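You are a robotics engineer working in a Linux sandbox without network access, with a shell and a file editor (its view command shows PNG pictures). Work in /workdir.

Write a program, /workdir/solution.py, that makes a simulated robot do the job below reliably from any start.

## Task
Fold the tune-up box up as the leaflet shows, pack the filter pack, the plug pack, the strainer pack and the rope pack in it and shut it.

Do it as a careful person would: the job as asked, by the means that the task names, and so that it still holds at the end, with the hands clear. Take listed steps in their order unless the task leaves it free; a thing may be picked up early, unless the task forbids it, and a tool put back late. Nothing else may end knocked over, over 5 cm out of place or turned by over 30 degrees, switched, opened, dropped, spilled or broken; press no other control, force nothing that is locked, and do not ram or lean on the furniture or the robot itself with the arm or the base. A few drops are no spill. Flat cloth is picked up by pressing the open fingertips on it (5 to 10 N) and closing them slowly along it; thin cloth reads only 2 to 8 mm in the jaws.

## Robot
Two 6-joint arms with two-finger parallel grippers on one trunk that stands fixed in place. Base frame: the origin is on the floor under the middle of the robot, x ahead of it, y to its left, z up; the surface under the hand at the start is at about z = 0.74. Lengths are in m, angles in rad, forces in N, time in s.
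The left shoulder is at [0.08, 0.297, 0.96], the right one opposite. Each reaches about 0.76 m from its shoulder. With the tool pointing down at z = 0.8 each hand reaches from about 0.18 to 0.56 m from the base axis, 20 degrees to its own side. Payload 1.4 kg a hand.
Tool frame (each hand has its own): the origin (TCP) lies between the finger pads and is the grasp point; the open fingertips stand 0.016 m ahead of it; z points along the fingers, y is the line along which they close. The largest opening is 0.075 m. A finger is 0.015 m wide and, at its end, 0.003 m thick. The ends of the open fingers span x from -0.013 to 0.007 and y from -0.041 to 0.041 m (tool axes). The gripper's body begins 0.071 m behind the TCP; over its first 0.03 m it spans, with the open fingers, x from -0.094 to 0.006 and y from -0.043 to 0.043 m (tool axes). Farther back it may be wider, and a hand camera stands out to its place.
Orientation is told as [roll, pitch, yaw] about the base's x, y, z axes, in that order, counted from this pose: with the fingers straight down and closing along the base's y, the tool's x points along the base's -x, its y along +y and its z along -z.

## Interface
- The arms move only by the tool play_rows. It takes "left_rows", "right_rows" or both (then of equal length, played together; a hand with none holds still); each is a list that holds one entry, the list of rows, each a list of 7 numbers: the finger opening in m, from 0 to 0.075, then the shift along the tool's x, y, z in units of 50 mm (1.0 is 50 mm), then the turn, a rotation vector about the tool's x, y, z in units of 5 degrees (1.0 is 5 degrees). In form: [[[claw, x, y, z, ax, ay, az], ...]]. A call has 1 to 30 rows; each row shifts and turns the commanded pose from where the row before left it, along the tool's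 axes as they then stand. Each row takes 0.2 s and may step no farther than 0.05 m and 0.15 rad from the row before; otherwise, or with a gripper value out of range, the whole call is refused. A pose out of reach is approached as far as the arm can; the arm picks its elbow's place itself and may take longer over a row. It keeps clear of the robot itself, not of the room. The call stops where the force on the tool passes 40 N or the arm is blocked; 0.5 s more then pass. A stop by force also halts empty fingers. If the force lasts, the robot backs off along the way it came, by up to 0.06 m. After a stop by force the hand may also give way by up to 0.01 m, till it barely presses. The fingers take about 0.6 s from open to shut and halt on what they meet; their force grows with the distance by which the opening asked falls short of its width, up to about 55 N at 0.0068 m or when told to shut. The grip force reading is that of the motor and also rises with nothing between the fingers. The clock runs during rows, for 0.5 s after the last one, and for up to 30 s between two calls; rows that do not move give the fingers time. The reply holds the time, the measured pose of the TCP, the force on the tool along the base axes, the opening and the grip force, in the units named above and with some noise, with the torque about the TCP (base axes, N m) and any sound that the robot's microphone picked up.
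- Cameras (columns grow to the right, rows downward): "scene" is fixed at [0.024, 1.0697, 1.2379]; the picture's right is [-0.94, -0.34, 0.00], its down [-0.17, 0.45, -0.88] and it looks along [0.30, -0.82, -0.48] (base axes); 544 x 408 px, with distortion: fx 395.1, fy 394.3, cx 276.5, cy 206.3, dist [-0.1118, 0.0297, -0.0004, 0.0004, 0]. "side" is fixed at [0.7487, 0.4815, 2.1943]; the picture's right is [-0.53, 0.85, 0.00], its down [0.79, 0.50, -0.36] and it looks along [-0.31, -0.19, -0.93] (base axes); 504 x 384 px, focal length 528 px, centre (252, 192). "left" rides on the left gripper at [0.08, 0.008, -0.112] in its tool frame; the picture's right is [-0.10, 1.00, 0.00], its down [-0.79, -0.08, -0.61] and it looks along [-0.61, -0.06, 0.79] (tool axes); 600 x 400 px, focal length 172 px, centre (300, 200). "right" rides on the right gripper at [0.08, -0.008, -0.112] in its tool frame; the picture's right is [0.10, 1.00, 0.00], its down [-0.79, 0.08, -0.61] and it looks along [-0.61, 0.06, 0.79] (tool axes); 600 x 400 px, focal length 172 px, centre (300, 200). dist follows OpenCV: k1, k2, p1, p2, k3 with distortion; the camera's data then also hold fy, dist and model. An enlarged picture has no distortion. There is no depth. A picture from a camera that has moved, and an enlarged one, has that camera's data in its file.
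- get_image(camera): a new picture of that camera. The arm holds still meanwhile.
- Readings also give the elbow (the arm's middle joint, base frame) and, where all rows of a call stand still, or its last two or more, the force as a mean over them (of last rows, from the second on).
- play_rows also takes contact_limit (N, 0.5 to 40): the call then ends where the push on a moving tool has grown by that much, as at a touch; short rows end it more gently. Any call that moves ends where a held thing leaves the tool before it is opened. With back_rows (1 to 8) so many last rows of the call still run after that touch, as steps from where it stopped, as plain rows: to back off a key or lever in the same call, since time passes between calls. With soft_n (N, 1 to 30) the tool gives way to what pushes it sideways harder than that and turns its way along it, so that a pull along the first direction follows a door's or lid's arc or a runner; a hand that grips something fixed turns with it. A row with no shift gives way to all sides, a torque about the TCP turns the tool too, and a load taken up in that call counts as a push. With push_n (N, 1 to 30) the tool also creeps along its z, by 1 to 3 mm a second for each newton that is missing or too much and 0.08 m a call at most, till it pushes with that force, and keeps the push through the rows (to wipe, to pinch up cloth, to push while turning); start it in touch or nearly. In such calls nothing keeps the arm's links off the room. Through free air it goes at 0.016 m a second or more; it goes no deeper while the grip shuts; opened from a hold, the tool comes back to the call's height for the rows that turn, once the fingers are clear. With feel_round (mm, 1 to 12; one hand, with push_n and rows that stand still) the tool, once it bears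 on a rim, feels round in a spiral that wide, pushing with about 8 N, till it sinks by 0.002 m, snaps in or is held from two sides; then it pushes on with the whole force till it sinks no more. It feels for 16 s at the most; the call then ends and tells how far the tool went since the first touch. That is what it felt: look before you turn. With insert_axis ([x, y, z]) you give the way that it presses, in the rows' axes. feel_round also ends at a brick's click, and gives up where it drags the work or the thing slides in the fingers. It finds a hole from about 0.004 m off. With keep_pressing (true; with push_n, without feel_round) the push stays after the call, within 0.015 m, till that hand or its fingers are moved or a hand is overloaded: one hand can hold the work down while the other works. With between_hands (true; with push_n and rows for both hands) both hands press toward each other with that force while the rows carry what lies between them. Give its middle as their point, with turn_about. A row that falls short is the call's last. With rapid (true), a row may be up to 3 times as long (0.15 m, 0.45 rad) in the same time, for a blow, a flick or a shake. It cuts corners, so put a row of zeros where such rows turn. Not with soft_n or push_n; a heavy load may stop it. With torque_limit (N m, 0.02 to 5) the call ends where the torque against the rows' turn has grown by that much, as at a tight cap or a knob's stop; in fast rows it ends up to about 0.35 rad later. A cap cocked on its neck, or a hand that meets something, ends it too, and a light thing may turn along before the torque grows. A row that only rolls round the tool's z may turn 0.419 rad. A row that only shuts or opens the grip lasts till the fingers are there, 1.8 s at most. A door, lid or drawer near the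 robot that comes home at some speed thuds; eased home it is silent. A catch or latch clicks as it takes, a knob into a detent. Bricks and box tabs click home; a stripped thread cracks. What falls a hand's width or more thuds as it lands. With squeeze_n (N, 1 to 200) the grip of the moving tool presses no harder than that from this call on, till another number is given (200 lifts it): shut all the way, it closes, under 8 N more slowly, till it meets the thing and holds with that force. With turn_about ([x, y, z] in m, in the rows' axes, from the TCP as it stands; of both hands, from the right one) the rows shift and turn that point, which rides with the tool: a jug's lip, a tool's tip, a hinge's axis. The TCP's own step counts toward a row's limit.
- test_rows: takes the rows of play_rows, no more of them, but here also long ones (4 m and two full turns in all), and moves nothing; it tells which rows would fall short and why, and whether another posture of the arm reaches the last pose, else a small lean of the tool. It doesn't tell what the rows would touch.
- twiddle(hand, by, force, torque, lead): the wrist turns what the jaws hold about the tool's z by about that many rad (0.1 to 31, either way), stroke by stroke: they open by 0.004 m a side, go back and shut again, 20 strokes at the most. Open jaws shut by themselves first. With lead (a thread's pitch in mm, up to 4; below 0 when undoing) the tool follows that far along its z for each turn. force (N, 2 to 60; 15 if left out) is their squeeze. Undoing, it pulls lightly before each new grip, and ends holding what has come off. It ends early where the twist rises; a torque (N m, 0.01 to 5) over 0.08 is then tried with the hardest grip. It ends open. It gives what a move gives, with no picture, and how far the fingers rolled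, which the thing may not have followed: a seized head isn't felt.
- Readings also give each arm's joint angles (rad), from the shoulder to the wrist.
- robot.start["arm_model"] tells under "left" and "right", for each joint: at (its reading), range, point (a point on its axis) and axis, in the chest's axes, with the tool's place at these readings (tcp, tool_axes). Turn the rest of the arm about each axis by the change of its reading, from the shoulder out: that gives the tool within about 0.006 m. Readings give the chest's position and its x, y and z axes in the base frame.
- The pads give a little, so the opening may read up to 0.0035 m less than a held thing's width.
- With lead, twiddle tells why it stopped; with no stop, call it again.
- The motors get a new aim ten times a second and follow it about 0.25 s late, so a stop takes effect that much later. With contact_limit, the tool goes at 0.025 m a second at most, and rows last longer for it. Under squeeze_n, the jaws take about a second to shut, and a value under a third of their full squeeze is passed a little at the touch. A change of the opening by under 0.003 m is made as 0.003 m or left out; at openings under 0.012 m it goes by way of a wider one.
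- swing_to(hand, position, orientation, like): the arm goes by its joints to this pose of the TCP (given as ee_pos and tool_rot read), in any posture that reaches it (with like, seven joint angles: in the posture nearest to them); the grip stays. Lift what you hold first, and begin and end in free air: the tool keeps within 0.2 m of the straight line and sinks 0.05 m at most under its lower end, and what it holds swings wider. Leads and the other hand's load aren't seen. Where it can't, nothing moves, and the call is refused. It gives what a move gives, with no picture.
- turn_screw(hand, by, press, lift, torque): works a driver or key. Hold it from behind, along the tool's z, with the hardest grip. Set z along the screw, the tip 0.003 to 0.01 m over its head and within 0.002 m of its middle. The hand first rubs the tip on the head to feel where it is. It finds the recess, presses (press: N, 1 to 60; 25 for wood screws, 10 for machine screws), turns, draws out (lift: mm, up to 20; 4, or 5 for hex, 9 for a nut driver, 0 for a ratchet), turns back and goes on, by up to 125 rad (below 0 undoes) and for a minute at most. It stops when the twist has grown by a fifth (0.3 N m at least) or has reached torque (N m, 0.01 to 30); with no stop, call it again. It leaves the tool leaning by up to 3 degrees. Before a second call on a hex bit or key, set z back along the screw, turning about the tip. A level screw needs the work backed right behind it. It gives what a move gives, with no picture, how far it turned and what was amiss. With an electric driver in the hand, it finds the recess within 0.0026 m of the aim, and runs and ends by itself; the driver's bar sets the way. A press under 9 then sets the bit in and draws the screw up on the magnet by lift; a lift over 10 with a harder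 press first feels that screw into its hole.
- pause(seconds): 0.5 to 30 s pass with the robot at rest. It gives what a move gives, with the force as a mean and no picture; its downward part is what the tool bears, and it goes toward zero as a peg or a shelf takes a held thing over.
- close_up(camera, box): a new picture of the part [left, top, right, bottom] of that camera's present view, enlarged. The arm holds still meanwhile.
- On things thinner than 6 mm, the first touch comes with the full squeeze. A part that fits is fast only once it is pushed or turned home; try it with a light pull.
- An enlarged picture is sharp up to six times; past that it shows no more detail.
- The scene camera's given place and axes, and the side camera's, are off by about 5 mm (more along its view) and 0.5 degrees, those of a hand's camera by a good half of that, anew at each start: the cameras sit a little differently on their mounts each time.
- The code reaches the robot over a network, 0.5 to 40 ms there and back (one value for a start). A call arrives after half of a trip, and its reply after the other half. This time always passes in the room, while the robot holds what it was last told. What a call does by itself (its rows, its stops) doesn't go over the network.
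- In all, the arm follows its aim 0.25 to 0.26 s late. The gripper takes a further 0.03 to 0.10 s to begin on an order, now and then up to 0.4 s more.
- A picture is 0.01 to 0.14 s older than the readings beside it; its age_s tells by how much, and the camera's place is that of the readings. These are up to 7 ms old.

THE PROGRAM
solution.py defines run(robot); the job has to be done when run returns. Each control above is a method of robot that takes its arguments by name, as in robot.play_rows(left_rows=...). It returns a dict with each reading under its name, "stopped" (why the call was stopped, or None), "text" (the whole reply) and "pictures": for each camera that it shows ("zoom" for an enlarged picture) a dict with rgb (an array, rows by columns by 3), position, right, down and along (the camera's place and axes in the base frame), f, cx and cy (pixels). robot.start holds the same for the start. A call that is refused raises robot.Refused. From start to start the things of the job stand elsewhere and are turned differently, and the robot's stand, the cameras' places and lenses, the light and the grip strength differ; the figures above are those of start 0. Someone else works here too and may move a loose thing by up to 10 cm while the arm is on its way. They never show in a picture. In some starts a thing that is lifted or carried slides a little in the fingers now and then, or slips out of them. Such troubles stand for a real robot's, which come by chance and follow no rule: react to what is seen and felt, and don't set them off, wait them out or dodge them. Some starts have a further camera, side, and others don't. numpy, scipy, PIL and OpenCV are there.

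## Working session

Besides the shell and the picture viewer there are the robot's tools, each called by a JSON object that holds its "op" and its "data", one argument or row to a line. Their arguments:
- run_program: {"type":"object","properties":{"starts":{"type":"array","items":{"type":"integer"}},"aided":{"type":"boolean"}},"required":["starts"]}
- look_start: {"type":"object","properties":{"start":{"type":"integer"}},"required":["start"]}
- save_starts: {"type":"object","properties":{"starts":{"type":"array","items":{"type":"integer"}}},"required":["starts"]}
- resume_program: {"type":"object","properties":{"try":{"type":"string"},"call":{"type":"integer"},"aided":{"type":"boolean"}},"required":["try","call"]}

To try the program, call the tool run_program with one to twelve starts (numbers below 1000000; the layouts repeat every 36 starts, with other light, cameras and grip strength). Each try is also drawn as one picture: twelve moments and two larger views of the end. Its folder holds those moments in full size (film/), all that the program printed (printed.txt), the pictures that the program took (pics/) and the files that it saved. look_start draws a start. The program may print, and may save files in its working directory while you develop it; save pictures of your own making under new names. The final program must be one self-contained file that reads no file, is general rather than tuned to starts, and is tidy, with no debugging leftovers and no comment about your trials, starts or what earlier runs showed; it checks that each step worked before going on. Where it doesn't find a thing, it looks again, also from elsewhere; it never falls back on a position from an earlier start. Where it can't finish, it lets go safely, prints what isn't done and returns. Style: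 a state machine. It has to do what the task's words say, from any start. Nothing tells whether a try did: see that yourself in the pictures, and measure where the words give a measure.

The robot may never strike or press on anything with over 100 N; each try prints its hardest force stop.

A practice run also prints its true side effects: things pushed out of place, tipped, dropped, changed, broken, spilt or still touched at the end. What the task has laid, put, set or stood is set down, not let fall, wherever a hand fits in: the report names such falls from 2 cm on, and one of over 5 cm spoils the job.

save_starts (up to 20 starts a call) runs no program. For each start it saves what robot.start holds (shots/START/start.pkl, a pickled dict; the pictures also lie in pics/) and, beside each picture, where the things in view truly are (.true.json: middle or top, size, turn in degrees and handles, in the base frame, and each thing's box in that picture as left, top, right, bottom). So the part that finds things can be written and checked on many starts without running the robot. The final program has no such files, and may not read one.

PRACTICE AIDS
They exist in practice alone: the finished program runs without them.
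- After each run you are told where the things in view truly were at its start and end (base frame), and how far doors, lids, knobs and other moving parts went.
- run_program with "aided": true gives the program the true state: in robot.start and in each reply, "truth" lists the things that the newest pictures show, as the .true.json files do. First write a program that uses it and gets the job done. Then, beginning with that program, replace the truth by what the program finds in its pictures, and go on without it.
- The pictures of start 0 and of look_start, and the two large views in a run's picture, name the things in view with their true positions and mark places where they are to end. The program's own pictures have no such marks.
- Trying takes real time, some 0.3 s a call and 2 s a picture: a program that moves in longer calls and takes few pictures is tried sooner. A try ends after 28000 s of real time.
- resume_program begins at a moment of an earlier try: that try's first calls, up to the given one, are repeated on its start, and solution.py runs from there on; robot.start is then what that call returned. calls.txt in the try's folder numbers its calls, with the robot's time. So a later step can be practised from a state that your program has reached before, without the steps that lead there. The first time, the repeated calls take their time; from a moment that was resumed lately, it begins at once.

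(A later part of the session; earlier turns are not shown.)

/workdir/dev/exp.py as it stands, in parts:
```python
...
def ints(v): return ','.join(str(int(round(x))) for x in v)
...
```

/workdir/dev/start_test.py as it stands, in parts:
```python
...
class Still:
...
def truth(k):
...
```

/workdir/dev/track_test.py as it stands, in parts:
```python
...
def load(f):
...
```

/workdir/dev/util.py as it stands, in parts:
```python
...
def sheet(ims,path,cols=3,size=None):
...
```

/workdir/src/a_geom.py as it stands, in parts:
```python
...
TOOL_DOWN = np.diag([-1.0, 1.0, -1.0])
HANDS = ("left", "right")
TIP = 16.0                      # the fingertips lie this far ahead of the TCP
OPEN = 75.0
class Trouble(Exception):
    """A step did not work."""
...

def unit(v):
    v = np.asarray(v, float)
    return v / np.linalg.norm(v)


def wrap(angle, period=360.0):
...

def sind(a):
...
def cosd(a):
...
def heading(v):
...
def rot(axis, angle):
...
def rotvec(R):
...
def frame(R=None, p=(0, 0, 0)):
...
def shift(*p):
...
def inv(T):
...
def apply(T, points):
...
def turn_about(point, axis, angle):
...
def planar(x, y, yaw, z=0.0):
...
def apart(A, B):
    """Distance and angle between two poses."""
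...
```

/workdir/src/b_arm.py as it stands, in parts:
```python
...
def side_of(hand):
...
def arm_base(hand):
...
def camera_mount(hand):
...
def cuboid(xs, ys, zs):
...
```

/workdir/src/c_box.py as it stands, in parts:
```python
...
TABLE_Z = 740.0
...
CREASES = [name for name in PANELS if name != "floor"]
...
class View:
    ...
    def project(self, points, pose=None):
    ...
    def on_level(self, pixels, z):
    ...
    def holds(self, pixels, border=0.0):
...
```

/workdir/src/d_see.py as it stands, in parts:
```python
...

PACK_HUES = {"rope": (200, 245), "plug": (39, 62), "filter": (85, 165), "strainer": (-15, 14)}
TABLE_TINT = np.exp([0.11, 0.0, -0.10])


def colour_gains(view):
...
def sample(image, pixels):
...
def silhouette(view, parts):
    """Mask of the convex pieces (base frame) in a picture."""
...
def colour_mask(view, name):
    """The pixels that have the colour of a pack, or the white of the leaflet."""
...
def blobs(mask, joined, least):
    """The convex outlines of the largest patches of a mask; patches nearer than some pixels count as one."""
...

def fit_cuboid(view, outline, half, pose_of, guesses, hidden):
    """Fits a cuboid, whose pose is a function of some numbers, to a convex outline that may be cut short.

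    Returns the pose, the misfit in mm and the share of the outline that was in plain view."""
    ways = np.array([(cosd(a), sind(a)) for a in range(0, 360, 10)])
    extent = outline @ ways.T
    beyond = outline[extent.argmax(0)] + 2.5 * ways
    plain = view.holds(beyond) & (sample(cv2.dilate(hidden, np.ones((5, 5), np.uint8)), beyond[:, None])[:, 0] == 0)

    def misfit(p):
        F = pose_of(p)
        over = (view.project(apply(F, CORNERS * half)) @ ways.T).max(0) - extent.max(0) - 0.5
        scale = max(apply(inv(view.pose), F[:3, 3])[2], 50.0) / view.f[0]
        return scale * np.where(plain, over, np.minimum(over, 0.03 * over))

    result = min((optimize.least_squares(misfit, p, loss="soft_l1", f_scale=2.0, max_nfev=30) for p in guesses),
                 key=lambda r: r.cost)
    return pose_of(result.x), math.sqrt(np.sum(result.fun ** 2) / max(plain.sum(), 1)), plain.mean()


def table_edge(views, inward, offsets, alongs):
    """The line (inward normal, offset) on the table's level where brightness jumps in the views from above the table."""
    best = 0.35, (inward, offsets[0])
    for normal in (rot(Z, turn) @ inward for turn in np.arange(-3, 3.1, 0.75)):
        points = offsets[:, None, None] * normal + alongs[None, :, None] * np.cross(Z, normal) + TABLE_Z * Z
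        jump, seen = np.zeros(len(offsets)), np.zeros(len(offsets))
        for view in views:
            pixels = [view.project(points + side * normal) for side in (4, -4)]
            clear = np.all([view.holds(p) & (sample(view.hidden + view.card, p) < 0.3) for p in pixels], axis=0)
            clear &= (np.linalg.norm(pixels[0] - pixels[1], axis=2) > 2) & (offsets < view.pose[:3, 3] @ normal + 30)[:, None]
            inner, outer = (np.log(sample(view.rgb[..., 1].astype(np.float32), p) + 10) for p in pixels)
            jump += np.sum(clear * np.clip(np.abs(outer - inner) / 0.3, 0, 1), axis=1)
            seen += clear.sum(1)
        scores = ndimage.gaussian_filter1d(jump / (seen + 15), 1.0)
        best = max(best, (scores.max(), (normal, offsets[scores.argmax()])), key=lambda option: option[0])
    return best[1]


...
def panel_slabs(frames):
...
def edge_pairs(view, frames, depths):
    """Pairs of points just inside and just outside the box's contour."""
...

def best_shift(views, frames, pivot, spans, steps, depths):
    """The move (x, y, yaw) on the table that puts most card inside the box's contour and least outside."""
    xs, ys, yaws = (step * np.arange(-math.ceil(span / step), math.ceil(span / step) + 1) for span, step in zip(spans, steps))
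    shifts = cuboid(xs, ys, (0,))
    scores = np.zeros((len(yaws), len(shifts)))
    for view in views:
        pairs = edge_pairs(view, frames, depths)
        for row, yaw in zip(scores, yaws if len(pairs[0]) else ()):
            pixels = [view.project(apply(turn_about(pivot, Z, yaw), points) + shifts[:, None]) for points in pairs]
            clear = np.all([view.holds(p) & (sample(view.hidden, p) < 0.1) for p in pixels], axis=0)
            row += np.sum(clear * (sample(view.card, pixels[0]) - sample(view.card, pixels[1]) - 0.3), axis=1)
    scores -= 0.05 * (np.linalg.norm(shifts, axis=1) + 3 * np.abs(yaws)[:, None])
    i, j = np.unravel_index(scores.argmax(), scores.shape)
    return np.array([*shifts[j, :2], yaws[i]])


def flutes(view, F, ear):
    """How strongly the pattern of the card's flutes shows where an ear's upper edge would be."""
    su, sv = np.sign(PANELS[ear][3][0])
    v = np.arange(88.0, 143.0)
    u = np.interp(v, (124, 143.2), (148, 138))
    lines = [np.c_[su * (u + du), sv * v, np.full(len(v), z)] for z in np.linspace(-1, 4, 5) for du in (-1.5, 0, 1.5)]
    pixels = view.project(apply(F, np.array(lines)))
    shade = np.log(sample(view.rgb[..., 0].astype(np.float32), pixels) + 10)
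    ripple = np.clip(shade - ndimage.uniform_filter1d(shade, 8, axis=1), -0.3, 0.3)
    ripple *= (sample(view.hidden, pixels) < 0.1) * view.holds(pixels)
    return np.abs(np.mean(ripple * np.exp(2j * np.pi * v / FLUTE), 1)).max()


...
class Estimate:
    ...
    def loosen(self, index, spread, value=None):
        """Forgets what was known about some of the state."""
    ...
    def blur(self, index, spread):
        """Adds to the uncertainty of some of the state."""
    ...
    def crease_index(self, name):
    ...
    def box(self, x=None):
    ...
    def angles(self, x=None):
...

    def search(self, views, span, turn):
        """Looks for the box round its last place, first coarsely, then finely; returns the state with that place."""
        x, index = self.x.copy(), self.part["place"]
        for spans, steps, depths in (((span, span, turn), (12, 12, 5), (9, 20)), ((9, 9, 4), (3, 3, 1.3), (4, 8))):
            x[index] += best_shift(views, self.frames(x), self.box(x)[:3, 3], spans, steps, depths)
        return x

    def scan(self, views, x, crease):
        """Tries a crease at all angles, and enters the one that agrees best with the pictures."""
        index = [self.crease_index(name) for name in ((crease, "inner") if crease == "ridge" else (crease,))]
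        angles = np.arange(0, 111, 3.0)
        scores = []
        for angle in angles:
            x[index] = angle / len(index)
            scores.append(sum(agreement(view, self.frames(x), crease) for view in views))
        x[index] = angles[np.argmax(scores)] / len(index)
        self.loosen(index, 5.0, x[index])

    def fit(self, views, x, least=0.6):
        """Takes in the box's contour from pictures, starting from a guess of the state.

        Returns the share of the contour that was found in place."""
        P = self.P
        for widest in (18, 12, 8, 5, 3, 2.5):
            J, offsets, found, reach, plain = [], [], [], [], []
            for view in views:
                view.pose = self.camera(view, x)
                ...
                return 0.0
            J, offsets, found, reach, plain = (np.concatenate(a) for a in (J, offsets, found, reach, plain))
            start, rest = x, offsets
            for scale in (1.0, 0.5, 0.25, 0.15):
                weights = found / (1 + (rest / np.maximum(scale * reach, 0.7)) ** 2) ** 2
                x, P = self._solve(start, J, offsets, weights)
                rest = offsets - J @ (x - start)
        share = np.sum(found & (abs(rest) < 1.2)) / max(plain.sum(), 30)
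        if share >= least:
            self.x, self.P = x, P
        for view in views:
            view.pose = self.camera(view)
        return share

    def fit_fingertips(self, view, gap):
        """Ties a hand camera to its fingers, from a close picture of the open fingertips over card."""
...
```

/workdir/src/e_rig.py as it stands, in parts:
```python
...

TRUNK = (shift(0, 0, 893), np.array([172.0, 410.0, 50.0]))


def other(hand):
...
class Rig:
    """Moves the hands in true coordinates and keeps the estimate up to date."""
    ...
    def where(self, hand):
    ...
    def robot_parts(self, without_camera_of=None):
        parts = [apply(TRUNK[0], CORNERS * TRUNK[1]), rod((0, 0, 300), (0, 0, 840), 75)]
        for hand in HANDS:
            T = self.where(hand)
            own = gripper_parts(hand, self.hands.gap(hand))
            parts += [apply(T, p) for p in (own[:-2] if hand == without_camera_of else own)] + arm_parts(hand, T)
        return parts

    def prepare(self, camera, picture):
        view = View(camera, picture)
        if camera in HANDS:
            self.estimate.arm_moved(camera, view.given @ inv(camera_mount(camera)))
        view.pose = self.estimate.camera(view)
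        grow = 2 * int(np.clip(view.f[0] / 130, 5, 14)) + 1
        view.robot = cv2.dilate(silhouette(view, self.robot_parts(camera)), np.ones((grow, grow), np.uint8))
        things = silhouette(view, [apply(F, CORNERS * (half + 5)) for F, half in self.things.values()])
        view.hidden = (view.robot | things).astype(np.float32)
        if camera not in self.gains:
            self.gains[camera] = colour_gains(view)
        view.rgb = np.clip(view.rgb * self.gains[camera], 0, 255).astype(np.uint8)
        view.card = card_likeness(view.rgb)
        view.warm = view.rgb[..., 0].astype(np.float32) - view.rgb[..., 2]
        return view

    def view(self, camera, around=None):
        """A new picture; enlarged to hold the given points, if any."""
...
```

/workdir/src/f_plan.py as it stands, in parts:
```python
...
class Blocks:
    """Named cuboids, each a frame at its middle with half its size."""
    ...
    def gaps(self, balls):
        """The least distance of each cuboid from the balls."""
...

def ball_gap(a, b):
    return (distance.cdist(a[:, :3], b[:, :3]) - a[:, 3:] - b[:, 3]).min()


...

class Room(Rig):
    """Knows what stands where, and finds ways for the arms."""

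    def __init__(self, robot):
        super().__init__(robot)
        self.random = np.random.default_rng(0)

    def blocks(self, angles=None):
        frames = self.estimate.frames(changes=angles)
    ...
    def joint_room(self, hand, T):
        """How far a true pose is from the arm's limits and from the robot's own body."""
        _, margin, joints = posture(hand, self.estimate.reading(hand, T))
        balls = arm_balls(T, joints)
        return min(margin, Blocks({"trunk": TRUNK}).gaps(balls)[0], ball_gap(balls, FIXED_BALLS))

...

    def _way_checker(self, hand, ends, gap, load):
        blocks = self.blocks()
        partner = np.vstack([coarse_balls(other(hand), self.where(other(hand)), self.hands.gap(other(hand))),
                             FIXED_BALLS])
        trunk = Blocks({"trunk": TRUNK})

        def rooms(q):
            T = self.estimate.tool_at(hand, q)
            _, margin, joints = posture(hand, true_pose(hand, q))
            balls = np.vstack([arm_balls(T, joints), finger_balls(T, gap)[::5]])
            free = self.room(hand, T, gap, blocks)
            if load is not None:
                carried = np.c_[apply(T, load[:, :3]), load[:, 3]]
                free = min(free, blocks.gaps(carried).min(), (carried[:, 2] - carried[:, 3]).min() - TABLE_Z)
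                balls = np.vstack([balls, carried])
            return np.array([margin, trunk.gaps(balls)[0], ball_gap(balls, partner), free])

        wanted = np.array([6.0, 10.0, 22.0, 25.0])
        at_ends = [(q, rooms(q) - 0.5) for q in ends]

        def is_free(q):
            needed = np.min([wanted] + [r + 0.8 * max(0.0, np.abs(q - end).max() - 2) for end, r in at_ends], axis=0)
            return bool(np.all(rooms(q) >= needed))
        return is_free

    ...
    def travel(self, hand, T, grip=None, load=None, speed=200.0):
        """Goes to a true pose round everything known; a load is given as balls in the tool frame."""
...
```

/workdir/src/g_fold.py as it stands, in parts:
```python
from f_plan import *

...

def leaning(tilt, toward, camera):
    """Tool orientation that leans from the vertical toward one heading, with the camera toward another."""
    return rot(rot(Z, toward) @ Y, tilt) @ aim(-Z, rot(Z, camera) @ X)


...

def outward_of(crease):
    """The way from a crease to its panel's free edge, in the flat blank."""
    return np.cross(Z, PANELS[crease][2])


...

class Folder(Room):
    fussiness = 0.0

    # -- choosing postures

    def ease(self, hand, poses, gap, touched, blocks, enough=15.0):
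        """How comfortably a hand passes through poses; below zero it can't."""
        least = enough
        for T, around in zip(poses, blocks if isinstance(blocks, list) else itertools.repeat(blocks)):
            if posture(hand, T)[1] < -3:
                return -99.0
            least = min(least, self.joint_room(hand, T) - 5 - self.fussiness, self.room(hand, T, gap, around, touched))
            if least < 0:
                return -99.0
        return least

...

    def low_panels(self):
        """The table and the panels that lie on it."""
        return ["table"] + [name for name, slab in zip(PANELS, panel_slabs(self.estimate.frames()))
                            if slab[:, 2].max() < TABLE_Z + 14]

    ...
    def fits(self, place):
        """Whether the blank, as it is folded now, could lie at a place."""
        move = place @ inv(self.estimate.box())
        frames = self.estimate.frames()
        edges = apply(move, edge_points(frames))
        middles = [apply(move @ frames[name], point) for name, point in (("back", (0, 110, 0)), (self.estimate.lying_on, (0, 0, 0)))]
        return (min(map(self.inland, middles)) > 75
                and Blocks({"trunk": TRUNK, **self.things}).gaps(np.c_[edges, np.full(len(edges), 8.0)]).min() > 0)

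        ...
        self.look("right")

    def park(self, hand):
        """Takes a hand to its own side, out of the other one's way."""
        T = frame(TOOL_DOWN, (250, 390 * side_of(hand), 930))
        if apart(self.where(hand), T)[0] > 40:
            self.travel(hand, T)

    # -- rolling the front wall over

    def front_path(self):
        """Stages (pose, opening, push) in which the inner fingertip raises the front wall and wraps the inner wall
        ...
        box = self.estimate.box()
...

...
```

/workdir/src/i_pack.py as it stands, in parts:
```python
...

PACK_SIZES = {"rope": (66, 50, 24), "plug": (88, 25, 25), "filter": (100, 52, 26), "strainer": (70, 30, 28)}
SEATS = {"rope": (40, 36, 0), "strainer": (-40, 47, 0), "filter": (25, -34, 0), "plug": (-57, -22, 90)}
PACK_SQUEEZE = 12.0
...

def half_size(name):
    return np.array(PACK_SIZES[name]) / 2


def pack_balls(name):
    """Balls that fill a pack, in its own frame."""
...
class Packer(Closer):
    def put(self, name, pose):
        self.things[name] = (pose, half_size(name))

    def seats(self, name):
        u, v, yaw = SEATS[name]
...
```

```bash
cd /workdir; python3 - <<'E'
import re
p='src/d_see.py'; s=open(p).read()
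a=s.index('def fit_cuboid'); b=s.index('def table_edge')
s=s[:a]+'''def fit_cuboid(view, outline, half, pose_of, guesses, hidden):
    """Fits a cuboid, whose pose is a function of some numbers, to a convex outline that may be cut short.

    Returns the pose, the misfit in mm and the share of the outline that was in plain view."""
    ways = np.array([(cosd(a), sind(a)) for a in range(0, 360, 10)])
    extent = outline @ ways.T
    beyond = outline[extent.argmax(0)] + 2.5 * ways
    covered = cv2.dilate(hidden.astype(np.float32), np.ones((5, 5), np.uint8))
    plain = view.holds(beyond) & (sample(covered, beyond[:, None])[:, 0] == 0)

    def misfit(p):
        F = pose_of(p)
        over = (view.project(apply(F, CORNERS * half)) @ ways.T).max(0) - extent.max(0) - 0.5
        scale = max(apply(inv(view.pose), F[:3, 3])[2], 50.0) / view.f[0]
        return scale * np.where(plain, over, np.minimum(over, 0.03 * over))

    result = min((optimize.least_squares(misfit, p, loss="soft_l1", f_scale=2.0, max_nfev=30) for p in guesses),
                 key=lambda r: r.cost)
    return pose_of(result.x), math.sqrt(np.sum(result.fun ** 2) / max(plain.sum(), 1)), plain.mean()


'''+s[b:]
open(p,'w').write(s)

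p='src/e_rig.py'; s=open(p).read()
s=s.replace('''TRUNK = (shift(0, 0, 893), np.array([172.0, 410.0, 50.0]))
''','''TRUNK = {"plate": (shift(42, 0, 829), np.array([122.0, 445.0, 29.0])),
         "above the plate": (shift(0, 0, 893), np.array([172.0, 410.0, 50.0]))}
''')
s=s.replace('''        parts = [apply(TRUNK[0], CORNERS * TRUNK[1]), rod((0, 0, 300), (0, 0, 840), 75)]
        for hand in HANDS:
            T = self.where(hand)
''','''        plate, half = TRUNK["plate"]
        parts = [apply(plate, CORNERS * half), rod((0, 0, 300), (0, 0, 840), 75)]
        for hand in HANDS:
            T = self.where(hand)
            parts.append(rod(arm_base(hand) - 110 * Z, arm_base(hand), 55))
''')
open(p,'w').write(s)
p='src/f_plan.py'; s=open(p).read()
s=s.replace('Blocks({"trunk": TRUNK}).gaps(balls)[0]','TRUNK_BLOCKS.gaps(balls).min()').replace('        trunk = Blocks({"trunk": TRUNK})\n','').replace('trunk.gaps(balls)[0]','TRUNK_BLOCKS.gaps(balls).min()')
s=s.replace('''def ball_gap(a, b):''','''TRUNK_BLOCKS = Blocks(TRUNK)


def ball_gap(a, b):''')
open(p,'w').write(s)
p='src/g_fold.py'; s=open(p).read()
s=s.replace('Blocks({"trunk": TRUNK, **self.things})','Blocks({**TRUNK, **self.things})')
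open(p,'w').write(s)
E
cat > /tmp/leaf.py <<'E'
import sys; sys.path.insert(0,'/workdir/dev')
from start_test import *
est=pickle.load(open('/workdir/dev/start_est.pkl','rb'))
ims=[]
HALF=np.array([1,210,150.])
def pose_of(p): return planar(*p,TABLE_Z)@frame(rot(Y,30))@shift(0,0,153)
for k in range(36):
    R=Rig(Still(k)); R.estimate=est[k]; out=[]
    for c in ('scene','left','right'):
        v=R.prepare(c,R.hands.robot.start['pictures'][c])
        area=silhouette(v,[cuboid((480,950),(-400,600),(740,1010))])
        m=colour_mask(v,'leaflet')&area
        fits=[]
        for b in blobs(m,1,300)[:3]:
            low=v.on_level(b[b[:,1].argmax()],TABLE_Z)
            fits.append(fit_cuboid(v,b,HALF,pose_of,[np.array([x,y,0.]) for x,y in ((620,50),(750,200))],v.robot))
        if not fits: out.append('none'); continue
        F,mis,s=min(fits,key=lambda f:f[1]/(f[2]+.01))
        base=apply(F,(0,0,-153)); out.append(f'{ints(base[:2])},{heading(F[:,1])-90:.0f} m{mis:.1f} s{s:.2f}')
        if c!='right' and k<12:
            im=v.rgb[:,:,::-1].copy(); im[m>0]=(255,0,255); cv2.polylines(im,[cv2.convexHull(np.int32(v.project(apply(F,CORNERS*HALF))))],True,(0,255,0),2); ims.append(im)
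    print(k,' | '.join(out))
sheet(ims,'/workdir/view/a.png',6,(300,220))
E
python3 /tmp/leaf.py
```

```text
0 615,256,10 m0.8 s1.00 | 751,234,-210 m17.9 s0.33 | 746,260,-150 m59.8 s0.61
1 695,279,3 m7.0 s1.00 | 1281,583,-122 m28.4 s0.67 | 697,283,3 m2.3 s0.67
2 741,-47,-9 m1.3 s1.00 | 804,-35,-21 m12.4 s0.28 | 733,-36,-13 m13.1 s0.08
3 686,188,-1 m0.7 s1.00 | 739,160,12 m21.2 s0.39 | 685,192,-2 m2.9 s0.50
4 543,222,0 m1.1 s1.00 | 538,227,-1 m5.2 s0.53 | 541,225,0 m2.6 s0.67
5 923,244,-256 m43.5 s1.00 | 758,311,13 m9.2 s0.58 | 885,398,-117 m31.4 s0.19
6 676,325,-145 m60.7 s0.83 | 571,302,4 m5.8 s0.56 | 691,115,86 m52.1 s0.42
7 716,392,-197 m47.5 s1.00 | 614,337,16 m9.2 s0.56 | 641,345,10 m10.0 s0.53
8 698,146,6 m1.3 s1.00 | 798,120,25 m19.2 s0.44 | 691,150,4 m5.3 s0.53
9 760,85,-7 m9.8 s0.81 | 997,-953,-139 m21.8 s0.36 | 747,86,-4 m4.7 s0.50
10 620,186,-1 m2.1 s1.00 | 565,241,-19 m12.1 s0.33 | 623,191,-1 m2.8 s0.50
11 620,-20,-1 m0.7 s1.00 | 583,46,-18 m14.3 s0.31 | 615,-10,-1 m4.6 s0.50
12 606,278,-4 m1.0 s1.00 | 644,279,-17 m14.7 s0.25 | 610,287,-3 m2.4 s0.42
13 758,180,0 m7.2 s0.58 | 833,220,-20 m11.2 s0.33 | 755,180,-0 m1.7 s0.72
14 722,216,-1 m1.5 s1.00 | 733,204,3 m9.4 s0.36 | 712,233,-5 m5.9 s0.31
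15 693,200,-3 m1.1 s1.00 | 694,225,-9 m12.5 s0.31 | 682,197,-4 m1.4 s0.72
16 742,161,-3 m0.8 s0.72 | 1193,380,-125 m25.6 s0.67 | 734,167,-5 m3.7 s0.50
17 636,15,2 m1.1 s0.53 | 643,47,-13 m37.6 s0.03 | 636,20,1 m4.4 s0.50
18 664,212,20 m0.7 s1.00 | 727,176,-205 m60.0 s0.56 | 661,212,19 m3.7 s0.50
19 704,173,-6 m0.8 s1.00 | 697,199,-10 m13.7 s0.31 | 699,185,-6 m5.8 s0.75
20 742,-7,8 m1.2 s0.67 | none | 743,-8,9 m3.9 s0.53
21 734,1,0 m1.2 s1.00 | 779,-16,-240 m16.2 s0.33 | 728,9,0 m1.3 s0.72
22 656,114,0 m1.5 s1.00 | 585,28,76 m25.8 s0.00 | 656,118,-1 m7.2 s0.25
23 644,10,-11 m1.7 s1.00 | 659,92,-23 m35.0 s0.03 | 658,33,-11 m9.0 s0.33
24 615,395,0 m1.7 s0.69 | 622,406,1 m4.1 s0.56 | 620,401,1 m2.1 s0.22
25 757,154,-2 m0.7 s1.00 | 842,117,17 m16.7 s0.33 | 767,159,-1 m2.6 s0.72
26 657,527,-57 m41.4 s1.00 | 826,612,-18 m104.4 s0.67 | 569,359,11 m3.7 s0.28
27 535,265,1 m0.8 s1.00 | 526,305,-7 m5.8 s0.53 | 507,-629,44 m150.1 s1.00
28 631,208,5 m6.6 s1.00 | 549,-547,23 m107.7 s1.00 | 629,213,5 m2.1 s0.64
29 709,206,-5 m1.0 s1.00 | 695,219,-8 m14.3 s0.31 | 699,223,-8 m3.0 s0.50
30 640,218,-2 m1.3 s1.00 | 608,-552,25 m107.1 s0.67 | 624,228,-4 m5.1 s0.50
31 751,194,-6 m0.9 s1.00 | 730,224,-15 m15.4 s0.31 | 741,191,-7 m1.6 s0.72
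32 752,160,5 m6.9 s1.00 | 716,196,-8 m13.0 s0.31 | 759,168,6 m2.4 s0.69
33 779,105,-6 m1.1 s1.00 | 617,-614,56 m108.4 s0.75 | 753,156,-18 m11.8 s0.28
34 717,231,10 m2.0 s0.72 | 816,209,32 m15.6 s0.36 | 718,232,11 m4.5 s0.28
35 668,306,-8 m3.9 s1.00 | 665,302,-7 m12.1 s0.56 | 825,195,-241 m47.3 s0.69
```

View /workdir/view/a.png

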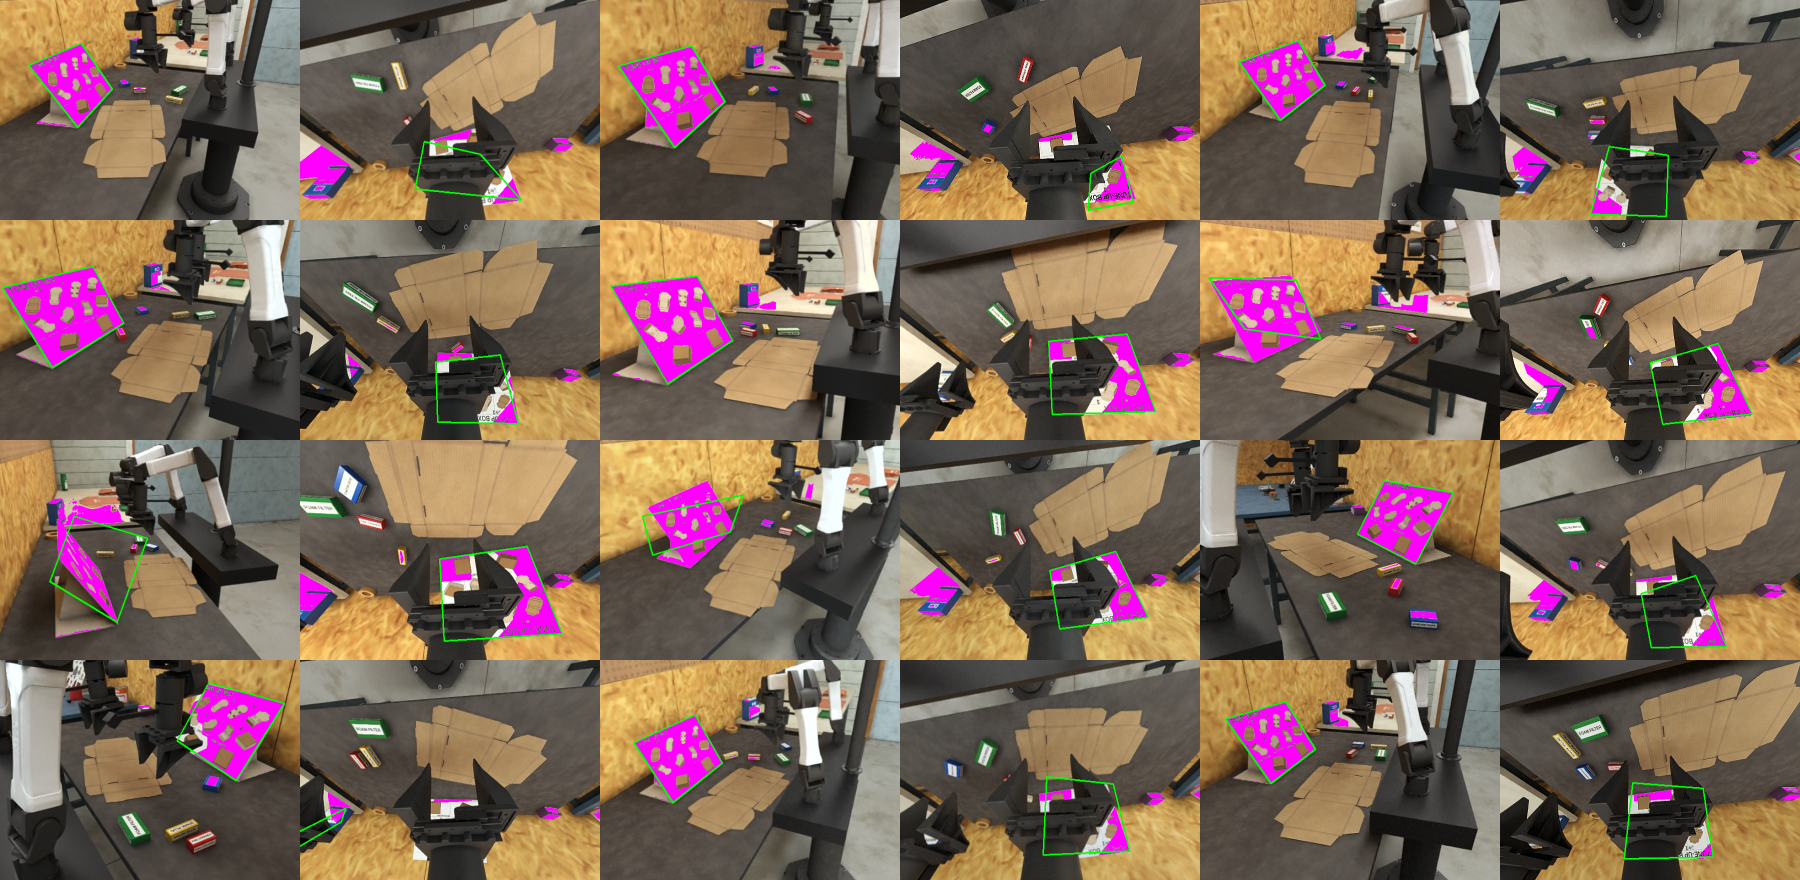

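```bash
cd /workdir; python3 - <<'E'
p='src/d_see.py'; s=open(p).read()
a=s.index('def best_shift'); b=s.index('def flutes')
s=s[:a]+'''def best_shift(sightings, pivot, spans, steps):
    """The move (x, y, yaw) on the table that puts most of a thing's colour inside its contour and least outside.

    A sighting is a view, the colour's likeness in it, and the pairs of points inside and outside the contour."""
    xs, ys, yaws = (step * np.arange(-math.ceil(span / step), math.ceil(span / step) + 1) for span, step in zip(spans, steps))
    shifts = cuboid(xs, ys, (0,))
    scores = np.zeros((len(yaws), len(shifts)))
    for view, likeness, pairs in sightings:
        for row, yaw in zip(scores, yaws if len(pairs[0]) else ()):
            pixels = [view.project(apply(turn_about(pivot, Z, yaw), points) + shifts[:, None]) for points in pairs]
            clear = np.all([view.holds(p) & (sample(view.hidden, p) < 0.1) for p in pixels], axis=0)
            row += np.sum(clear * (sample(likeness, pixels[0]) - sample(likeness, pixels[1]) - 0.3), axis=1)
    scores -= 0.05 * (np.linalg.norm(shifts, axis=1) + 3 * np.abs(yaws)[:, None]) * min(1.0, 100 / spans[0])
    i, j = np.unravel_index(scores.argmax(), scores.shape)
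    return np.array([*shifts[j, :2], yaws[i]]), scores.max()


def locate(sightings_at, place, span, turn):
    """Searches round a place (x, y, yaw), first coarsely, then finely; returns the best place and its score."""
    for spans, steps, depths in (((span, span, turn), (12, 12, 5), (9, 20)), ((9, 9, 4), (3, 3, 1.3), (4, 8))):
        move, score = best_shift(sightings_at(place, depths), np.array([*place[:2], TABLE_Z]), spans, steps)
        place = place + move
    return place, score


'''+s[b:]
a=s.index('    def search(self'); b=s.index('    def scan(self')
s=s[:a]+'''    def search(self, views, span, turn):
        """Looks for the box round its last place; returns the state with the place found."""
        x, index = self.x.copy(), self.part["place"]

        def sightings_at(place, depths):
            x[index] = place
            return [(view, view.card, edge_pairs(view, self.frames(x), depths)) for view in views]

        x[index] = locate(sightings_at, x[index], span, turn)[0]
        return x

'''+s[b:]
open(p,'w').write(s)

p='src/g_fold.py'; s=open(p).read()
a=s.index('class Folder(Room):'); b=s.index('    def low_panels')
moved=s[a:b]
s=s[:a]+'class Folder(Eyes):\n    # -- choosing postures\n\n'+s[b:]
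a=s.index('    def park(self, hand):'); b=s.index('    # -- rolling the front wall over')
park=s[a:b]; s=s[:a]+s[b:]
a=s.index('def leaning('); b=s.index('def outward_of')
lean=s[a:b]; s=s[:a]+s[b:]
s=s.replace('from f_plan import *','from f_zeyes import *')
open(p,'w').write(s)
p='src/f_plan.py'; s=open(p).read()
body=moved[moved.index('    def ease'):]
s=s.replace('    def _way_checker',body+'    def _way_checker')
s=s.replace('        self.random = np.random.default_rng(0)\n','        self.random = np.random.default_rng(0)\n        self.fussiness = 0.0\n')
s=s.rstrip('\n')+'\n\n'+park.rstrip('\n')+'\n'
s=s.replace('class Room(Rig):',lean+'class Room(Rig):')
open(p,'w').write(s)
p='src/i_pack.py'; s=open(p).read()
s=s.replace('''PACK_SIZES = {"rope": (66, 50, 24), "plug": (88, 25, 25), "filter": (100, 52, 26), "strainer": (70, 30, 28)}
''','').replace('''def half_size(name):
    return np.array(PACK_SIZES[name]) / 2


''','').replace('''    def put(self, name, pose):
        self.things[name] = (pose, half_size(name))

''','')
open(p,'w').write(s)
E
cat > src/f_zeyes.py <<'E'
from f_plan import *


# ---------------------------------------------------------------- finding things

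PACK_SIZES = {"filter": (100, 52, 26), "rope": (66, 50, 24), "strainer": (70, 30, 28), "plug": (88, 25, 25)}
PACK_GROUND = cuboid((130, 830), (-620, 520), (TABLE_Z, TABLE_Z + 30))
LEAFLET_FACE = frame(rot(Y, 30)) @ shift(0, 0, 153)                # seen from the middle of its lower edge
LEAFLET_HALF = np.array([1.0, 210.0, 150.0])

# Hand postures for learning the arm's errors: place from the point looked at (x, outward, z), yaw, pitch, roll.
LEARNING_POSES = ((-60, 0, 140, -20, 0, 0), (0, -50, 65, -40, 20, 0), (0, -50, 65, -40, 45, 0), (0, 0, 65, -90, 30, 0),
                  (-30, 0, 65, -40, 10, 35), (-30, 0, 65, -40, 10, -35), (-60, 60, 65, 30, 0, 0), (-100, 0, 65, -120, 0, 0))


def half_size(name):
    return np.array(PACK_SIZES[name]) / 2


def leaflet_pairs(place, depths):
    """Pairs of points just inside and just outside the leaflet's outline."""
    ring = np.array([(0, s, t, 0, 0, np.sign(t)) for s in np.linspace(-0.9, 0.9, 14) for t in (-1, 1)]
                    + [(0, s, t, 0, np.sign(s), 0) for s in (-1, 1) for t in np.linspace(-0.9, 0.9, 10)])
    F = planar(*place, TABLE_Z) @ LEAFLET_FACE
    return [apply(F, np.vstack([ring[:, :3] * LEAFLET_HALF + side * depth * ring[:, 3:] for depth in depths]))
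            for side in (-1, 1)]


def sight_pack(view, name):
    """The pose of a pack that lies on the table or on card, with the doubt in it; None if it isn't seen."""
    half, found = half_size(name), []
    level = TABLE_Z + half[2] + 1
    for outline in blobs(colour_mask(view, name) & silhouette(view, [PACK_GROUND]), 5, 12):
        middle = view.on_level(outline.mean(0), level)
        grain = np.linalg.norm(middle - view.pose[:3, 3]) / view.f[0]
        if np.all(middle >= PACK_GROUND.min(0)) and np.all(middle <= PACK_GROUND.max(0)):
            pose, misfit, plain = fit_cuboid(view, outline, half, lambda p: planar(*p, level),
                                             [np.array([*middle[:2], yaw]) for yaw in (0, 60, 120)], view.covered)
            if plain > 0.45 and misfit < 2.5 + 0.8 * grain:
                found.append((pose, (misfit + grain) / plain ** 2))
    return min(found, key=lambda option: option[1], default=None)


class Eyes(Room):
    """Finds the box, the packs, the leaflet and the table's edges, and keeps track of them."""

    def __init__(self, robot):
        super().__init__(robot)
        self.unsure = set()
        self.edges = []

    def inland(self, point):
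        """How far a point lies within the table's near edge and right end."""
        return min(normal @ point[:3] - offset for normal, offset in self.edges)

    def find_table_edges(self, views):
        self.edges = [table_edge(views, X, np.arange(100.0, 400.0, 2), np.arange(-430.0, 600.0, 10)),
                      table_edge(views, Y, np.arange(-700.0, -400.0, 2), np.arange(-700.0, -360.0, 8))]

    def find_leaflet(self, views):
        whites = [colour_mask(view, "leaflet").astype(np.float32) for view in views]
        place, score = locate(lambda at, depths: [(view, white, leaflet_pairs(at, depths)) for view, white in zip(views, whites)],
                              np.array([660.0, 170.0, 0.0]), 300, 25)
        self.note(f"leaflet {ints(place)} {score:.0f}")
        if score < 10:
            raise Trouble("the leaflet is not to be seen")
        self.things["leaflet"] = (planar(*place, TABLE_Z) @ LEAFLET_FACE @ shift(20, 0, 0), LEAFLET_HALF + (24, 10, 5))

    # -- the packs

    def put(self, name, pose):
        self.things[name] = (pose, half_size(name))

    def spot_packs(self, views, names, doubt=20.0):
        """Enters the packs that are seen well enough, and returns their names."""
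        seen = []
        for name in names:
            sightings = [s for s in (sight_pack(view, name) for view in views) if s and s[1] < doubt]
            if sightings:
                pose = min(sightings, key=lambda s: s[1])[0]
                if name in self.things and pose[:3, 0] @ self.things[name][0][:3, 0] < 0:
                    pose = pose @ planar(0, 0, 180)
                self.put(name, pose)
                seen.append(name)
        return seen

    def see_pack(self, hand, name):
        """Looks at the pack below a hand, and at its neighbours."""
        before = self.things[name][0]
        if name not in self.spot_packs([self.view(hand)], [n for n in PACK_SIZES if n in self.things], 7.0):
            del self.things[name]
            raise Trouble(f"the {name} pack is not where it was")
        self.note(f"#see {name} {ints(self.things[name][0][:3, 3] - before[:3, 3])}")
        if np.dot(apart(before, self.things[name][0]), (1.0, 1.0)) > 30:
            raise Moved(f"the {name} pack lies elsewhere")

    def see_held(self, hand, name, grasp):
        """The grasp (the tool in the pack's frame) as it is now, since the pack may have slid in the fingers."""
        view, tool = self.view(hand), self.where(hand)
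        held = tool @ inv(grasp)
        area = silhouette(view, [apply(held, CORNERS * (half_size(name) + (35, 6, 30)))])
        outlines = blobs(colour_mask(view, name) & area, 31, 100)
        if not outlines:
            raise Trouble(f"the {name} pack is not in the fingers")
        pose, misfit, plain = fit_cuboid(view, outlines[0], half_size(name), lambda p: held @ frame(rot(Y, p[3]), p[:3]),
                                         [np.zeros(4)], view.robot)
        self.note(f"#held {name} {ints((inv(held) @ pose)[:3, 3])} {ints(rotvec((inv(held) @ pose)[:3, :3]))} {misfit:.1f} {plain:.2f}")
        return inv(pose) @ tool if misfit < 2.5 and plain > 0.3 else grasp

    def find_packs(self, names):
        """Looks for packs with the fixed camera and then, as long as one is missing, from several places."""
        missing = set(names) - set(self.spot_packs([self.view("scene"), self.view("right")], names))
        for hand, x, y in (("right", 380, -250), ("right", 400, -50), ("left", 400, 120), ("right", 280, -400),
                           ("right", 460, -330), ("left", 330, 330)):
            T = frame(rot(Z, heading((x, y, 0) - arm_base(hand))) @ rot(Y, -15) @ TOOL_DOWN, (x, y, TABLE_Z + 190))
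            if missing and self.ease(hand, [T], OPEN, (), self.blocks()) >= 0:
                self.park(other(hand))
                self.travel(hand, T, grip=OPEN)
                missing -= set(self.spot_packs([self.view(hand)], missing))
        if missing:
            raise Trouble("no sight of the pack: " + ", ".join(sorted(missing)))

    # -- the box

    def assume(self, angles, spread=3.0):
        for crease, angle in angles.items():
            self.estimate.loosen(self.estimate.crease_index(crease), spread, angle)

    def disturbed(self, *creases, drift=4.0):
        """Notes that the box may have slid, and that some creases have new angles."""
        self.unsure.update(creases)
        self.estimate.blur(self.estimate.part["place"], [drift, drift, 0.35 * drift])
        for crease, angle in self.estimate.angles().items():
            self.estimate.blur(self.estimate.crease_index(crease), 2.0 if angle > 3 else 0.2)

    def overview(self, margin=30.0):
        """The fixed camera's picture, enlarged round the box."""
        corners = np.vstack(panel_slabs(self.estimate.frames()))
        return self.view("scene", (corners[None] + margin * CORNERS[:, None]).reshape(-1, 3))

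    def fit_box(self, views, span, turn):
        """Searches for the box and takes in what the pictures show of it; returns whether it was found."""
        estimate, place = self.estimate, self.estimate.part["place"]
        before = estimate.x.copy(), estimate.P.copy()
        x = estimate.search(views, span, turn)
        estimate.blur(place, np.abs(x - estimate.x)[place] + (1.5, 1.5, 0.5))
        for crease in sorted(self.unsure, key=CREASES.index):
            estimate.scan(views, x, crease)
        share = estimate.fit(views, x)
        self.note(f"#fit {'+'.join(v.name[0] for v in views)} {span} {share:.2f} d={ints((estimate.x - before[0])[place])}")
        if share < FOUND:
            estimate.x, estimate.P = before
            return False
        self.unsure.clear()
        return True

    def look(self, hand):
        """Brings the estimate up to date from where a hand is."""
        expected, calm = self.estimate.box(), not self.unsure
        views = [self.view(hand)] + ([] if calm else [self.overview()])
        if self.fit_box(views, 24, 8):
            return
        views = views[:1] + [self.overview(130)]
        if not self.fit_box(views, 130, 30):
            raise Trouble("the box is not to be made out")
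        if calm and apart(expected, self.estimate.box())[0] > 25:
            raise Moved("the box lies elsewhere")

    def find_box(self):
        """Finds the flat blank anywhere on the table."""
        estimate, place = self.estimate, self.estimate.part["place"]
        scene = self.view("scene")
        estimate.loosen(place, (20, 20, 3), (430, 180, 0))
        estimate.x = estimate.search([scene], 260, 50)
        found = [self.fit_box([scene], 12, 5)] + [self.fit_box([self.view(hand)], 70, 10) for hand in HANDS]
        if sum(found) < 2:
            raise Trouble("the blank is not to be seen")

    # -- learning the errors of arms and cameras

    def learn_arm(self, hand):
        """Looks at the box from many postures; returns the pictures."""
        s, views = side_of(hand), []
        middle = self.estimate.box()[:3, 3]
        middle = arm_base(hand) + (middle - arm_base(hand)) * min(1.0, 450 / np.linalg.norm((middle - arm_base(hand))[:2]))
        self.park(other(hand))
        for x, y, z, yaw, pitch, roll in LEARNING_POSES:
            R = rot(Z, s * yaw) @ rot(Y, -pitch) @ rot(X, s * roll) @ TOOL_DOWN
            poses = (frame(R, (middle[0] + x - back, middle[1] + s * y, TABLE_Z + z + up)) for up in (0, 30, 60) for back in (0, 50))
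            T = next((T for T in poses if self.ease(hand, [T], OPEN, (), self.blocks(), 30) >= 10), None)
            if T is not None:
                self.travel(hand, T, grip=OPEN)
                views.append(self.view(hand))
                self.fit_box(views[-1:], 24, 8)
        return views

    def learn_fingertips(self, hand):
        """Takes a close picture of the open fingertips against flat card; returns whether that worked."""
        frames, blocks, rated = self.estimate.frames(), self.blocks(), []
        for u, v, yaw, pitch in itertools.product((-40, 0, 40), (-150, -100, -50, 0, 50, 200), range(-90, 91, 30), (0, 20)):
            T = frame(rot(Z, yaw) @ rot(Y, -pitch) @ TOOL_DOWN, apply(self.estimate.box(), (u, v, 52)))
            camera = (T @ camera_mount(hand))[:3, 3]
            rays = apply(T, [(6, side * 52, TIP + 8) for side in (-1, 1)]) - camera
            behind = apply(inv(frames["floor"]), camera + rays * (TABLE_Z - camera[2]) / rays[:, 2:])
            if np.all(np.abs(behind[:, 0]) < 80) and np.all(behind[:, 1] > -180) and np.all(behind[:, 1] < 290):
                rated.append((self.ease(hand, [T], OPEN, (), blocks) - 0.02 * abs(yaw) - 0.02 * abs(v) - 0.1 * pitch, T))
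        for _, T in sorted((option for option in rated if option[0] > -50), key=lambda option: -option[0])[:3]:
            self.park(other(hand))
            self.travel(hand, T, grip=OPEN)
            self.look(hand)
            close = self.view(hand, apply(self.where(hand), cuboid((-12, 25), (-60, 60), (TIP,))))
            if self.estimate.fit_fingertips(close, self.hands.gap(hand)):
                self.look(hand)
                return True
        return False
E
python3 - <<'E'
p='/workdir/src/a_geom.py'; s=open(p).read()
s=s.replace('''def unit(v):''','''class Moved(Trouble):
    """A thing was found away from its last place before it was touched."""


def unit(v):''',1)
open(p,'w').write(s)
p='/workdir/src/d_see.py'; s=open(p).read()
s=s.replace('TABLE_TINT = np.exp([0.11, 0.0, -0.10])\n','TABLE_TINT = np.exp([0.11, 0.0, -0.10])\nFOUND = 0.6                     # the share of its contour that has to be seen in place for the box to count as found\n')
s=s.replace('def fit(self, views, x, least=0.6)','def fit(self, views, x)').replace('if share >= least:','if share >= FOUND:')
open(p,'w').write(s)
p='/workdir/src/e_rig.py'; s=open(p).read()
s=s.replace('''        view.hidden = (view.robot | things).astype(np.float32)
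''','''        view.hidden = (view.robot | things).astype(np.float32)
        raised = [slab for slab in panel_slabs(self.estimate.frames()) if slab[:, 2].max() > TABLE_Z + 14]
        view.covered = view.robot | silhouette(view, raised)
''')
open(p,'w').write(s)
E
cat > /tmp/eyes.py <<'E'
import sys; sys.path.insert(0,'/workdir/dev')
from start_test import *
import f_zeyes; f_zeyes.ints=ints
class T(Eyes):
    def note(s,t,*h):
        if t[0]!='#': s.out.append(t)
    def view(s,c,around=None): return s.prepare(c,s.hands.robot.start['pictures'][c])
ims=[]
for k in (list(map(int,sys.argv[1:])) or range(36)):
    R=T(Still(k)); R.out=[]; th=truth(k); t0=time.time()
    R.find_box(); V=[R.view(c) for c in ('scene','left','right')]
    R.find_leaflet(V); R.find_table_edges(V)
    R.out.append('edges '+' '.join(f'{o:.0f}/{heading(n):.0f}' for n,o in R.edges))
    for n in PACK_SIZES:
        t=th.get(n+' pack'); o=n[0]+':'
        for v in V:
            s=sight_pack(v,n)
            if s and t: o+=f" {np.linalg.norm(s[0][:2,3]-np.array(t['centre'][:2])*1e3):.0f}/{abs(wrap(heading(s[0][:,0])-t['yaw'],180)):.0f}/{s[1]:.0f}"
            else: o+=' -'
        R.out.append(o)
    print(k,' | '.join(R.out),'%.0fs'%(time.time()-t0))
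    v=V[0]; im=v.rgb[:,:,::-1].copy(); F,h=R.things['leaflet']
    cv2.polylines(im,[cv2.convexHull(np.int32(v.project(apply(F@shift(-20,0,0),CORNERS*LEAFLET_HALF))))],True,(0,255,0),2)
    for (n,o),al in zip(R.edges,((-500,600),(-800,-200))): cv2.polylines(im,[np.int32(v.project([o*n+a*np.cross(Z,n)+TABLE_Z*Z for a in np.linspace(*al,5)]))],False,(0,0,255),2)
    cv2.putText(im,str(k),(3,28),0,1,(0,0,255),2); ims.append(im)
sheet(ims,'/workdir/view/a.png',6,(300,225))
E
python3 /tmp/eyes.py
```

```text
0 leaflet 609,257,9 95 | edges 186/2 -600/92 | f: 15/3/11 3/2/5 4/0/4 | r: 16/7/6 - - | s: 17/30/6 - 6/2/4 | p: - - - 4s
1 leaflet 693,296,4 77 | edges 196/0 -546/92 | f: 11/0/4 18/4/4 8/0/4 | r: 9/5/5 20/5/7 - | s: 6/0/4 10/3/3 7/1/15 | p: - - - 4s
2 leaflet 741,-43,-10 77 | edges 282/0 -642/90 | f: - 5/1/7 5/2/7 | r: 6/5/5 - - | s: 5/2/4 - 6/10/17 | p: - 7/1/4 - 5s
3 leaflet 690,185,-2 99 | edges 248/-2 -646/89 | f: - 1/1/4 3/0/3 | r: 3/5/5 - 8/4/12 | s: 2/1/4 11/1/5 - | p: - 5/15/7 - 4s
4 leaflet 537,227,0 136 | edges 188/1 -694/90 | f: - 10/7/7 8/0/3 | r: - - 7/2/5 | s: 5/0/3 - 6/6/12 | p: - - 11/3/5 4s
5 leaflet 756,311,13 89 | edges 100/0 -632/88 | f: - 9/2/4 5/4/3 | r: 21/25/6 - - | s: 10/0/3 9/1/3 3/1/4 | p: - - - 5s
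6 leaflet 567,299,4 102 | edges 192/0 -538/90 | f: 13/5/13 3/1/12 7/1/3 | r: 4/16/7 6/3/4 6/0/3 | s: 7/1/5 6/2/4 8/2/3 | p: - 8/1/12 - 5s
7 leaflet 609,341,16 49 | edges 188/0 -548/90 | f: - 5/2/4 18/2/4 | r: 7/19/8 - 20/15/6 | s: 5/3/6 8/7/12 20/5/4 | p: - - 11/2/7 5s
8 leaflet 693,143,6 79 | edges 242/1 -592/90 | f: 8/1/2 10/2/5 6/1/4 | r: 8/0/2 11/5/7 - | s: 7/0/3 - 5/1/11 | p: 4/3/6 - 4/0/5 4s
9 leaflet 741,77,-4 58 | edges 248/-1 -698/89 | f: 8/0/2 14/1/4 6/0/3 | r: 7/0/3 - 6/0/13 | s: 7/1/2 9/14/7 5/0/11 | p: 10/3/4 10/9/6 6/0/4 5s
10 leaflet 618,200,0 76 | edges 188/1 -696/89 | f: 13/4/7 4/1/4 2/0/3 | r: - 4/0/6 3/2/3 | s: 11/2/5 - 4/0/3 | p: - - 5/3/9 5s
11 leaflet 615,-19,-1 75 | edges 180/1 -594/90 | f: 12/0/13 7/1/3 7/1/3 | r: - 10/10/6 - | s: 12/1/4 10/2/23 4/2/6 | p: - 14/11/6 6/1/3 4s
12 leaflet 597,296,-2 95 | edges 190/2 -658/92 | f: 15/0/6 9/2/4 4/2/5 | r: - - - | s: - - 5/2/5 | p: - - 5/5/7 4s
13 leaflet 753,179,0 71 | edges 288/0 -542/89 | f: - - 2/5/18 | r: 6/6/5 2/1/6 - | s: 6/0/4 3/0/6 1/2/4 | p: - 4/3/8 - 5s
14 leaflet 720,206,0 91 | edges 244/-1 -588/89 | f: 10/2/3 - 5/1/11 | r: 8/5/3 6/6/5 5/2/6 | s: 8/1/4 - 8/1/9 | p: 11/1/7 - - 4s
15 leaflet 690,200,-4 118 | edges 232/0 -646/90 | f: 9/18/6 10/0/4 3/1/5 | r: 11/19/6 10/1/5 - | s: 9/3/6 11/0/4 - | p: - - - 4s
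16 leaflet 732,173,-1 69 | edges 240/0 -620/88 | f: 5/9/7 7/9/6 6/0/5 | r: 5/8/6 - - | s: 9/45/5 - 1/6/4 | p: - 5/0/5 2/0/4 5s
17 leaflet 630,11,4 59 | edges 182/0 -632/89 | f: 2/0/7 7/2/4 6/1/3 | r: 2/1/2 5/6/5 - | s: 1/1/3 7/0/3 5/0/3 | p: 3/0/3 6/0/4 7/2/6 5s
18 leaflet 663,212,20 130 | edges 234/1 -700/92 | f: 7/4/3 1/2/6 - | r: 6/1/3 - - | s: 7/0/2 4/6/5 3/3/5 | p: 5/2/4 - - 4s
19 leaflet 690,191,-5 79 | edges 286/1 -700/90 | f: 11/6/5 2/1/4 4/1/3 | r: 7/77/7 - - | s: 8/30/6 2/4/4 4/4/6 | p: 11/7/7 12/21/18 - 4s
20 leaflet 738,-13,9 52 | edges 292/1 -644/87 | f: 0/2/3 4/2/24 8/2/10 | r: 2/2/2 - - | s: 3/3/3 4/1/4 6/3/3 | p: 1/4/4 - - 5s
21 leaflet 702,23,2 52 | edges 170/-3 -700/87 | f: 5/2/6 7/5/5 24/9/6 | r: - - - | s: 6/8/4 - - | p: 5/7/5 - - 4s
22 leaflet 657,119,-1 86 | edges 236/0 -638/88 | f: - 2/2/4 6/0/3 | r: - - - | s: 12/13/11 3/1/4 7/0/3 | p: - 3/2/8 6/0/4 5s
23 leaflet 633,23,-11 51 | edges 192/0 -700/89 | f: 5/1/5 6/1/3 - | r: 14/20/8 9/3/5 7/1/4 | s: 4/0/4 6/1/3 6/1/3 | p: - 2/20/31 6/2/3 4s
24 leaflet 612,398,0 114 | edges 188/0 -592/89 | f: - 1/2/4 2/3/4 | r: 3/3/5 - - | s: 2/2/4 3/1/4 2/1/6 | p: - 2/1/3 1/2/4 5s
25 leaflet 753,161,-4 83 | edges 286/0 -636/90 | f: 10/2/5 4/2/4 3/4/5 | r: 5/41/7 - - | s: 10/39/5 6/2/4 - | p: 10/17/5 - - 4s
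26 leaflet 573,347,11 71 | edges 182/-1 -572/87 | f: - 7/0/4 11/2/3 | r: 13/1/4 8/0/4 - | s: 12/3/3 7/0/4 8/5/3 | p: - - 15/4/3 4s
27 leaflet 525,269,0 108 | edges 190/-1 -664/92 | f: - - 19/0/3 | r: 1/0/6 - - | s: 14/8/7 - 27/13/13 | p: - - - 5s
28 leaflet 627,218,5 92 | edges 206/2 -510/92 | f: - 18/2/4 7/3/4 | r: - 22/4/5 5/4/4 | s: 16/6/5 23/3/5 4/3/15 | p: - - 9/2/6 4s
29 leaflet 705,209,-6 107 | edges 292/-3 -700/91 | f: 8/5/4 9/5/6 - | r: 21/75/7 14/15/22 - | s: 12/1/5 - - | p: - - - 5s
30 leaflet 636,224,-1 89 | edges 168/0 -594/90 | f: 12/5/10 7/2/4 8/1/4 | r: 12/80/7 - 5/4/8 | s: 10/6/4 8/2/4 8/3/11 | p: - - - 5s
31 leaflet 747,200,-6 91 | edges 292/0 -654/91 | f: 6/23/8 4/5/6 2/4/14 | r: 4/7/5 - - | s: 4/1/4 2/7/11 1/2/5 | p: - 5/0/4 2/1/6 4s
32 leaflet 744,161,5 80 | edges 242/3 -596/92 | f: 11/8/7 3/1/5 10/0/4 | r: - 6/5/22 9/4/6 | s: 5/1/4 - 7/1/5 | p: - - - 5s
33 leaflet 777,107,-6 64 | edges 246/2 -700/92 | f: 2/0/5 1/6/5 3/1/4 | r: 4/7/3 4/1/3 7/2/7 | s: 3/1/4 - - | p: 4/9/7 - - 5s
34 leaflet 714,224,11 81 | edges 242/-1 -634/89 | f: 2/0/5 5/4/5 2/4/14 | r: 3/1/3 - 8/4/8 | s: - 7/2/4 6/0/3 | p: - 2/5/7 3/1/4 4s
35 leaflet 648,314,-6 75 | edges 242/2 -654/93 | f: - 11/4/5 7/1/4 | r: - 13/5/6 - | s: - 10/3/4 10/1/4 | p: - - - 4s
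```

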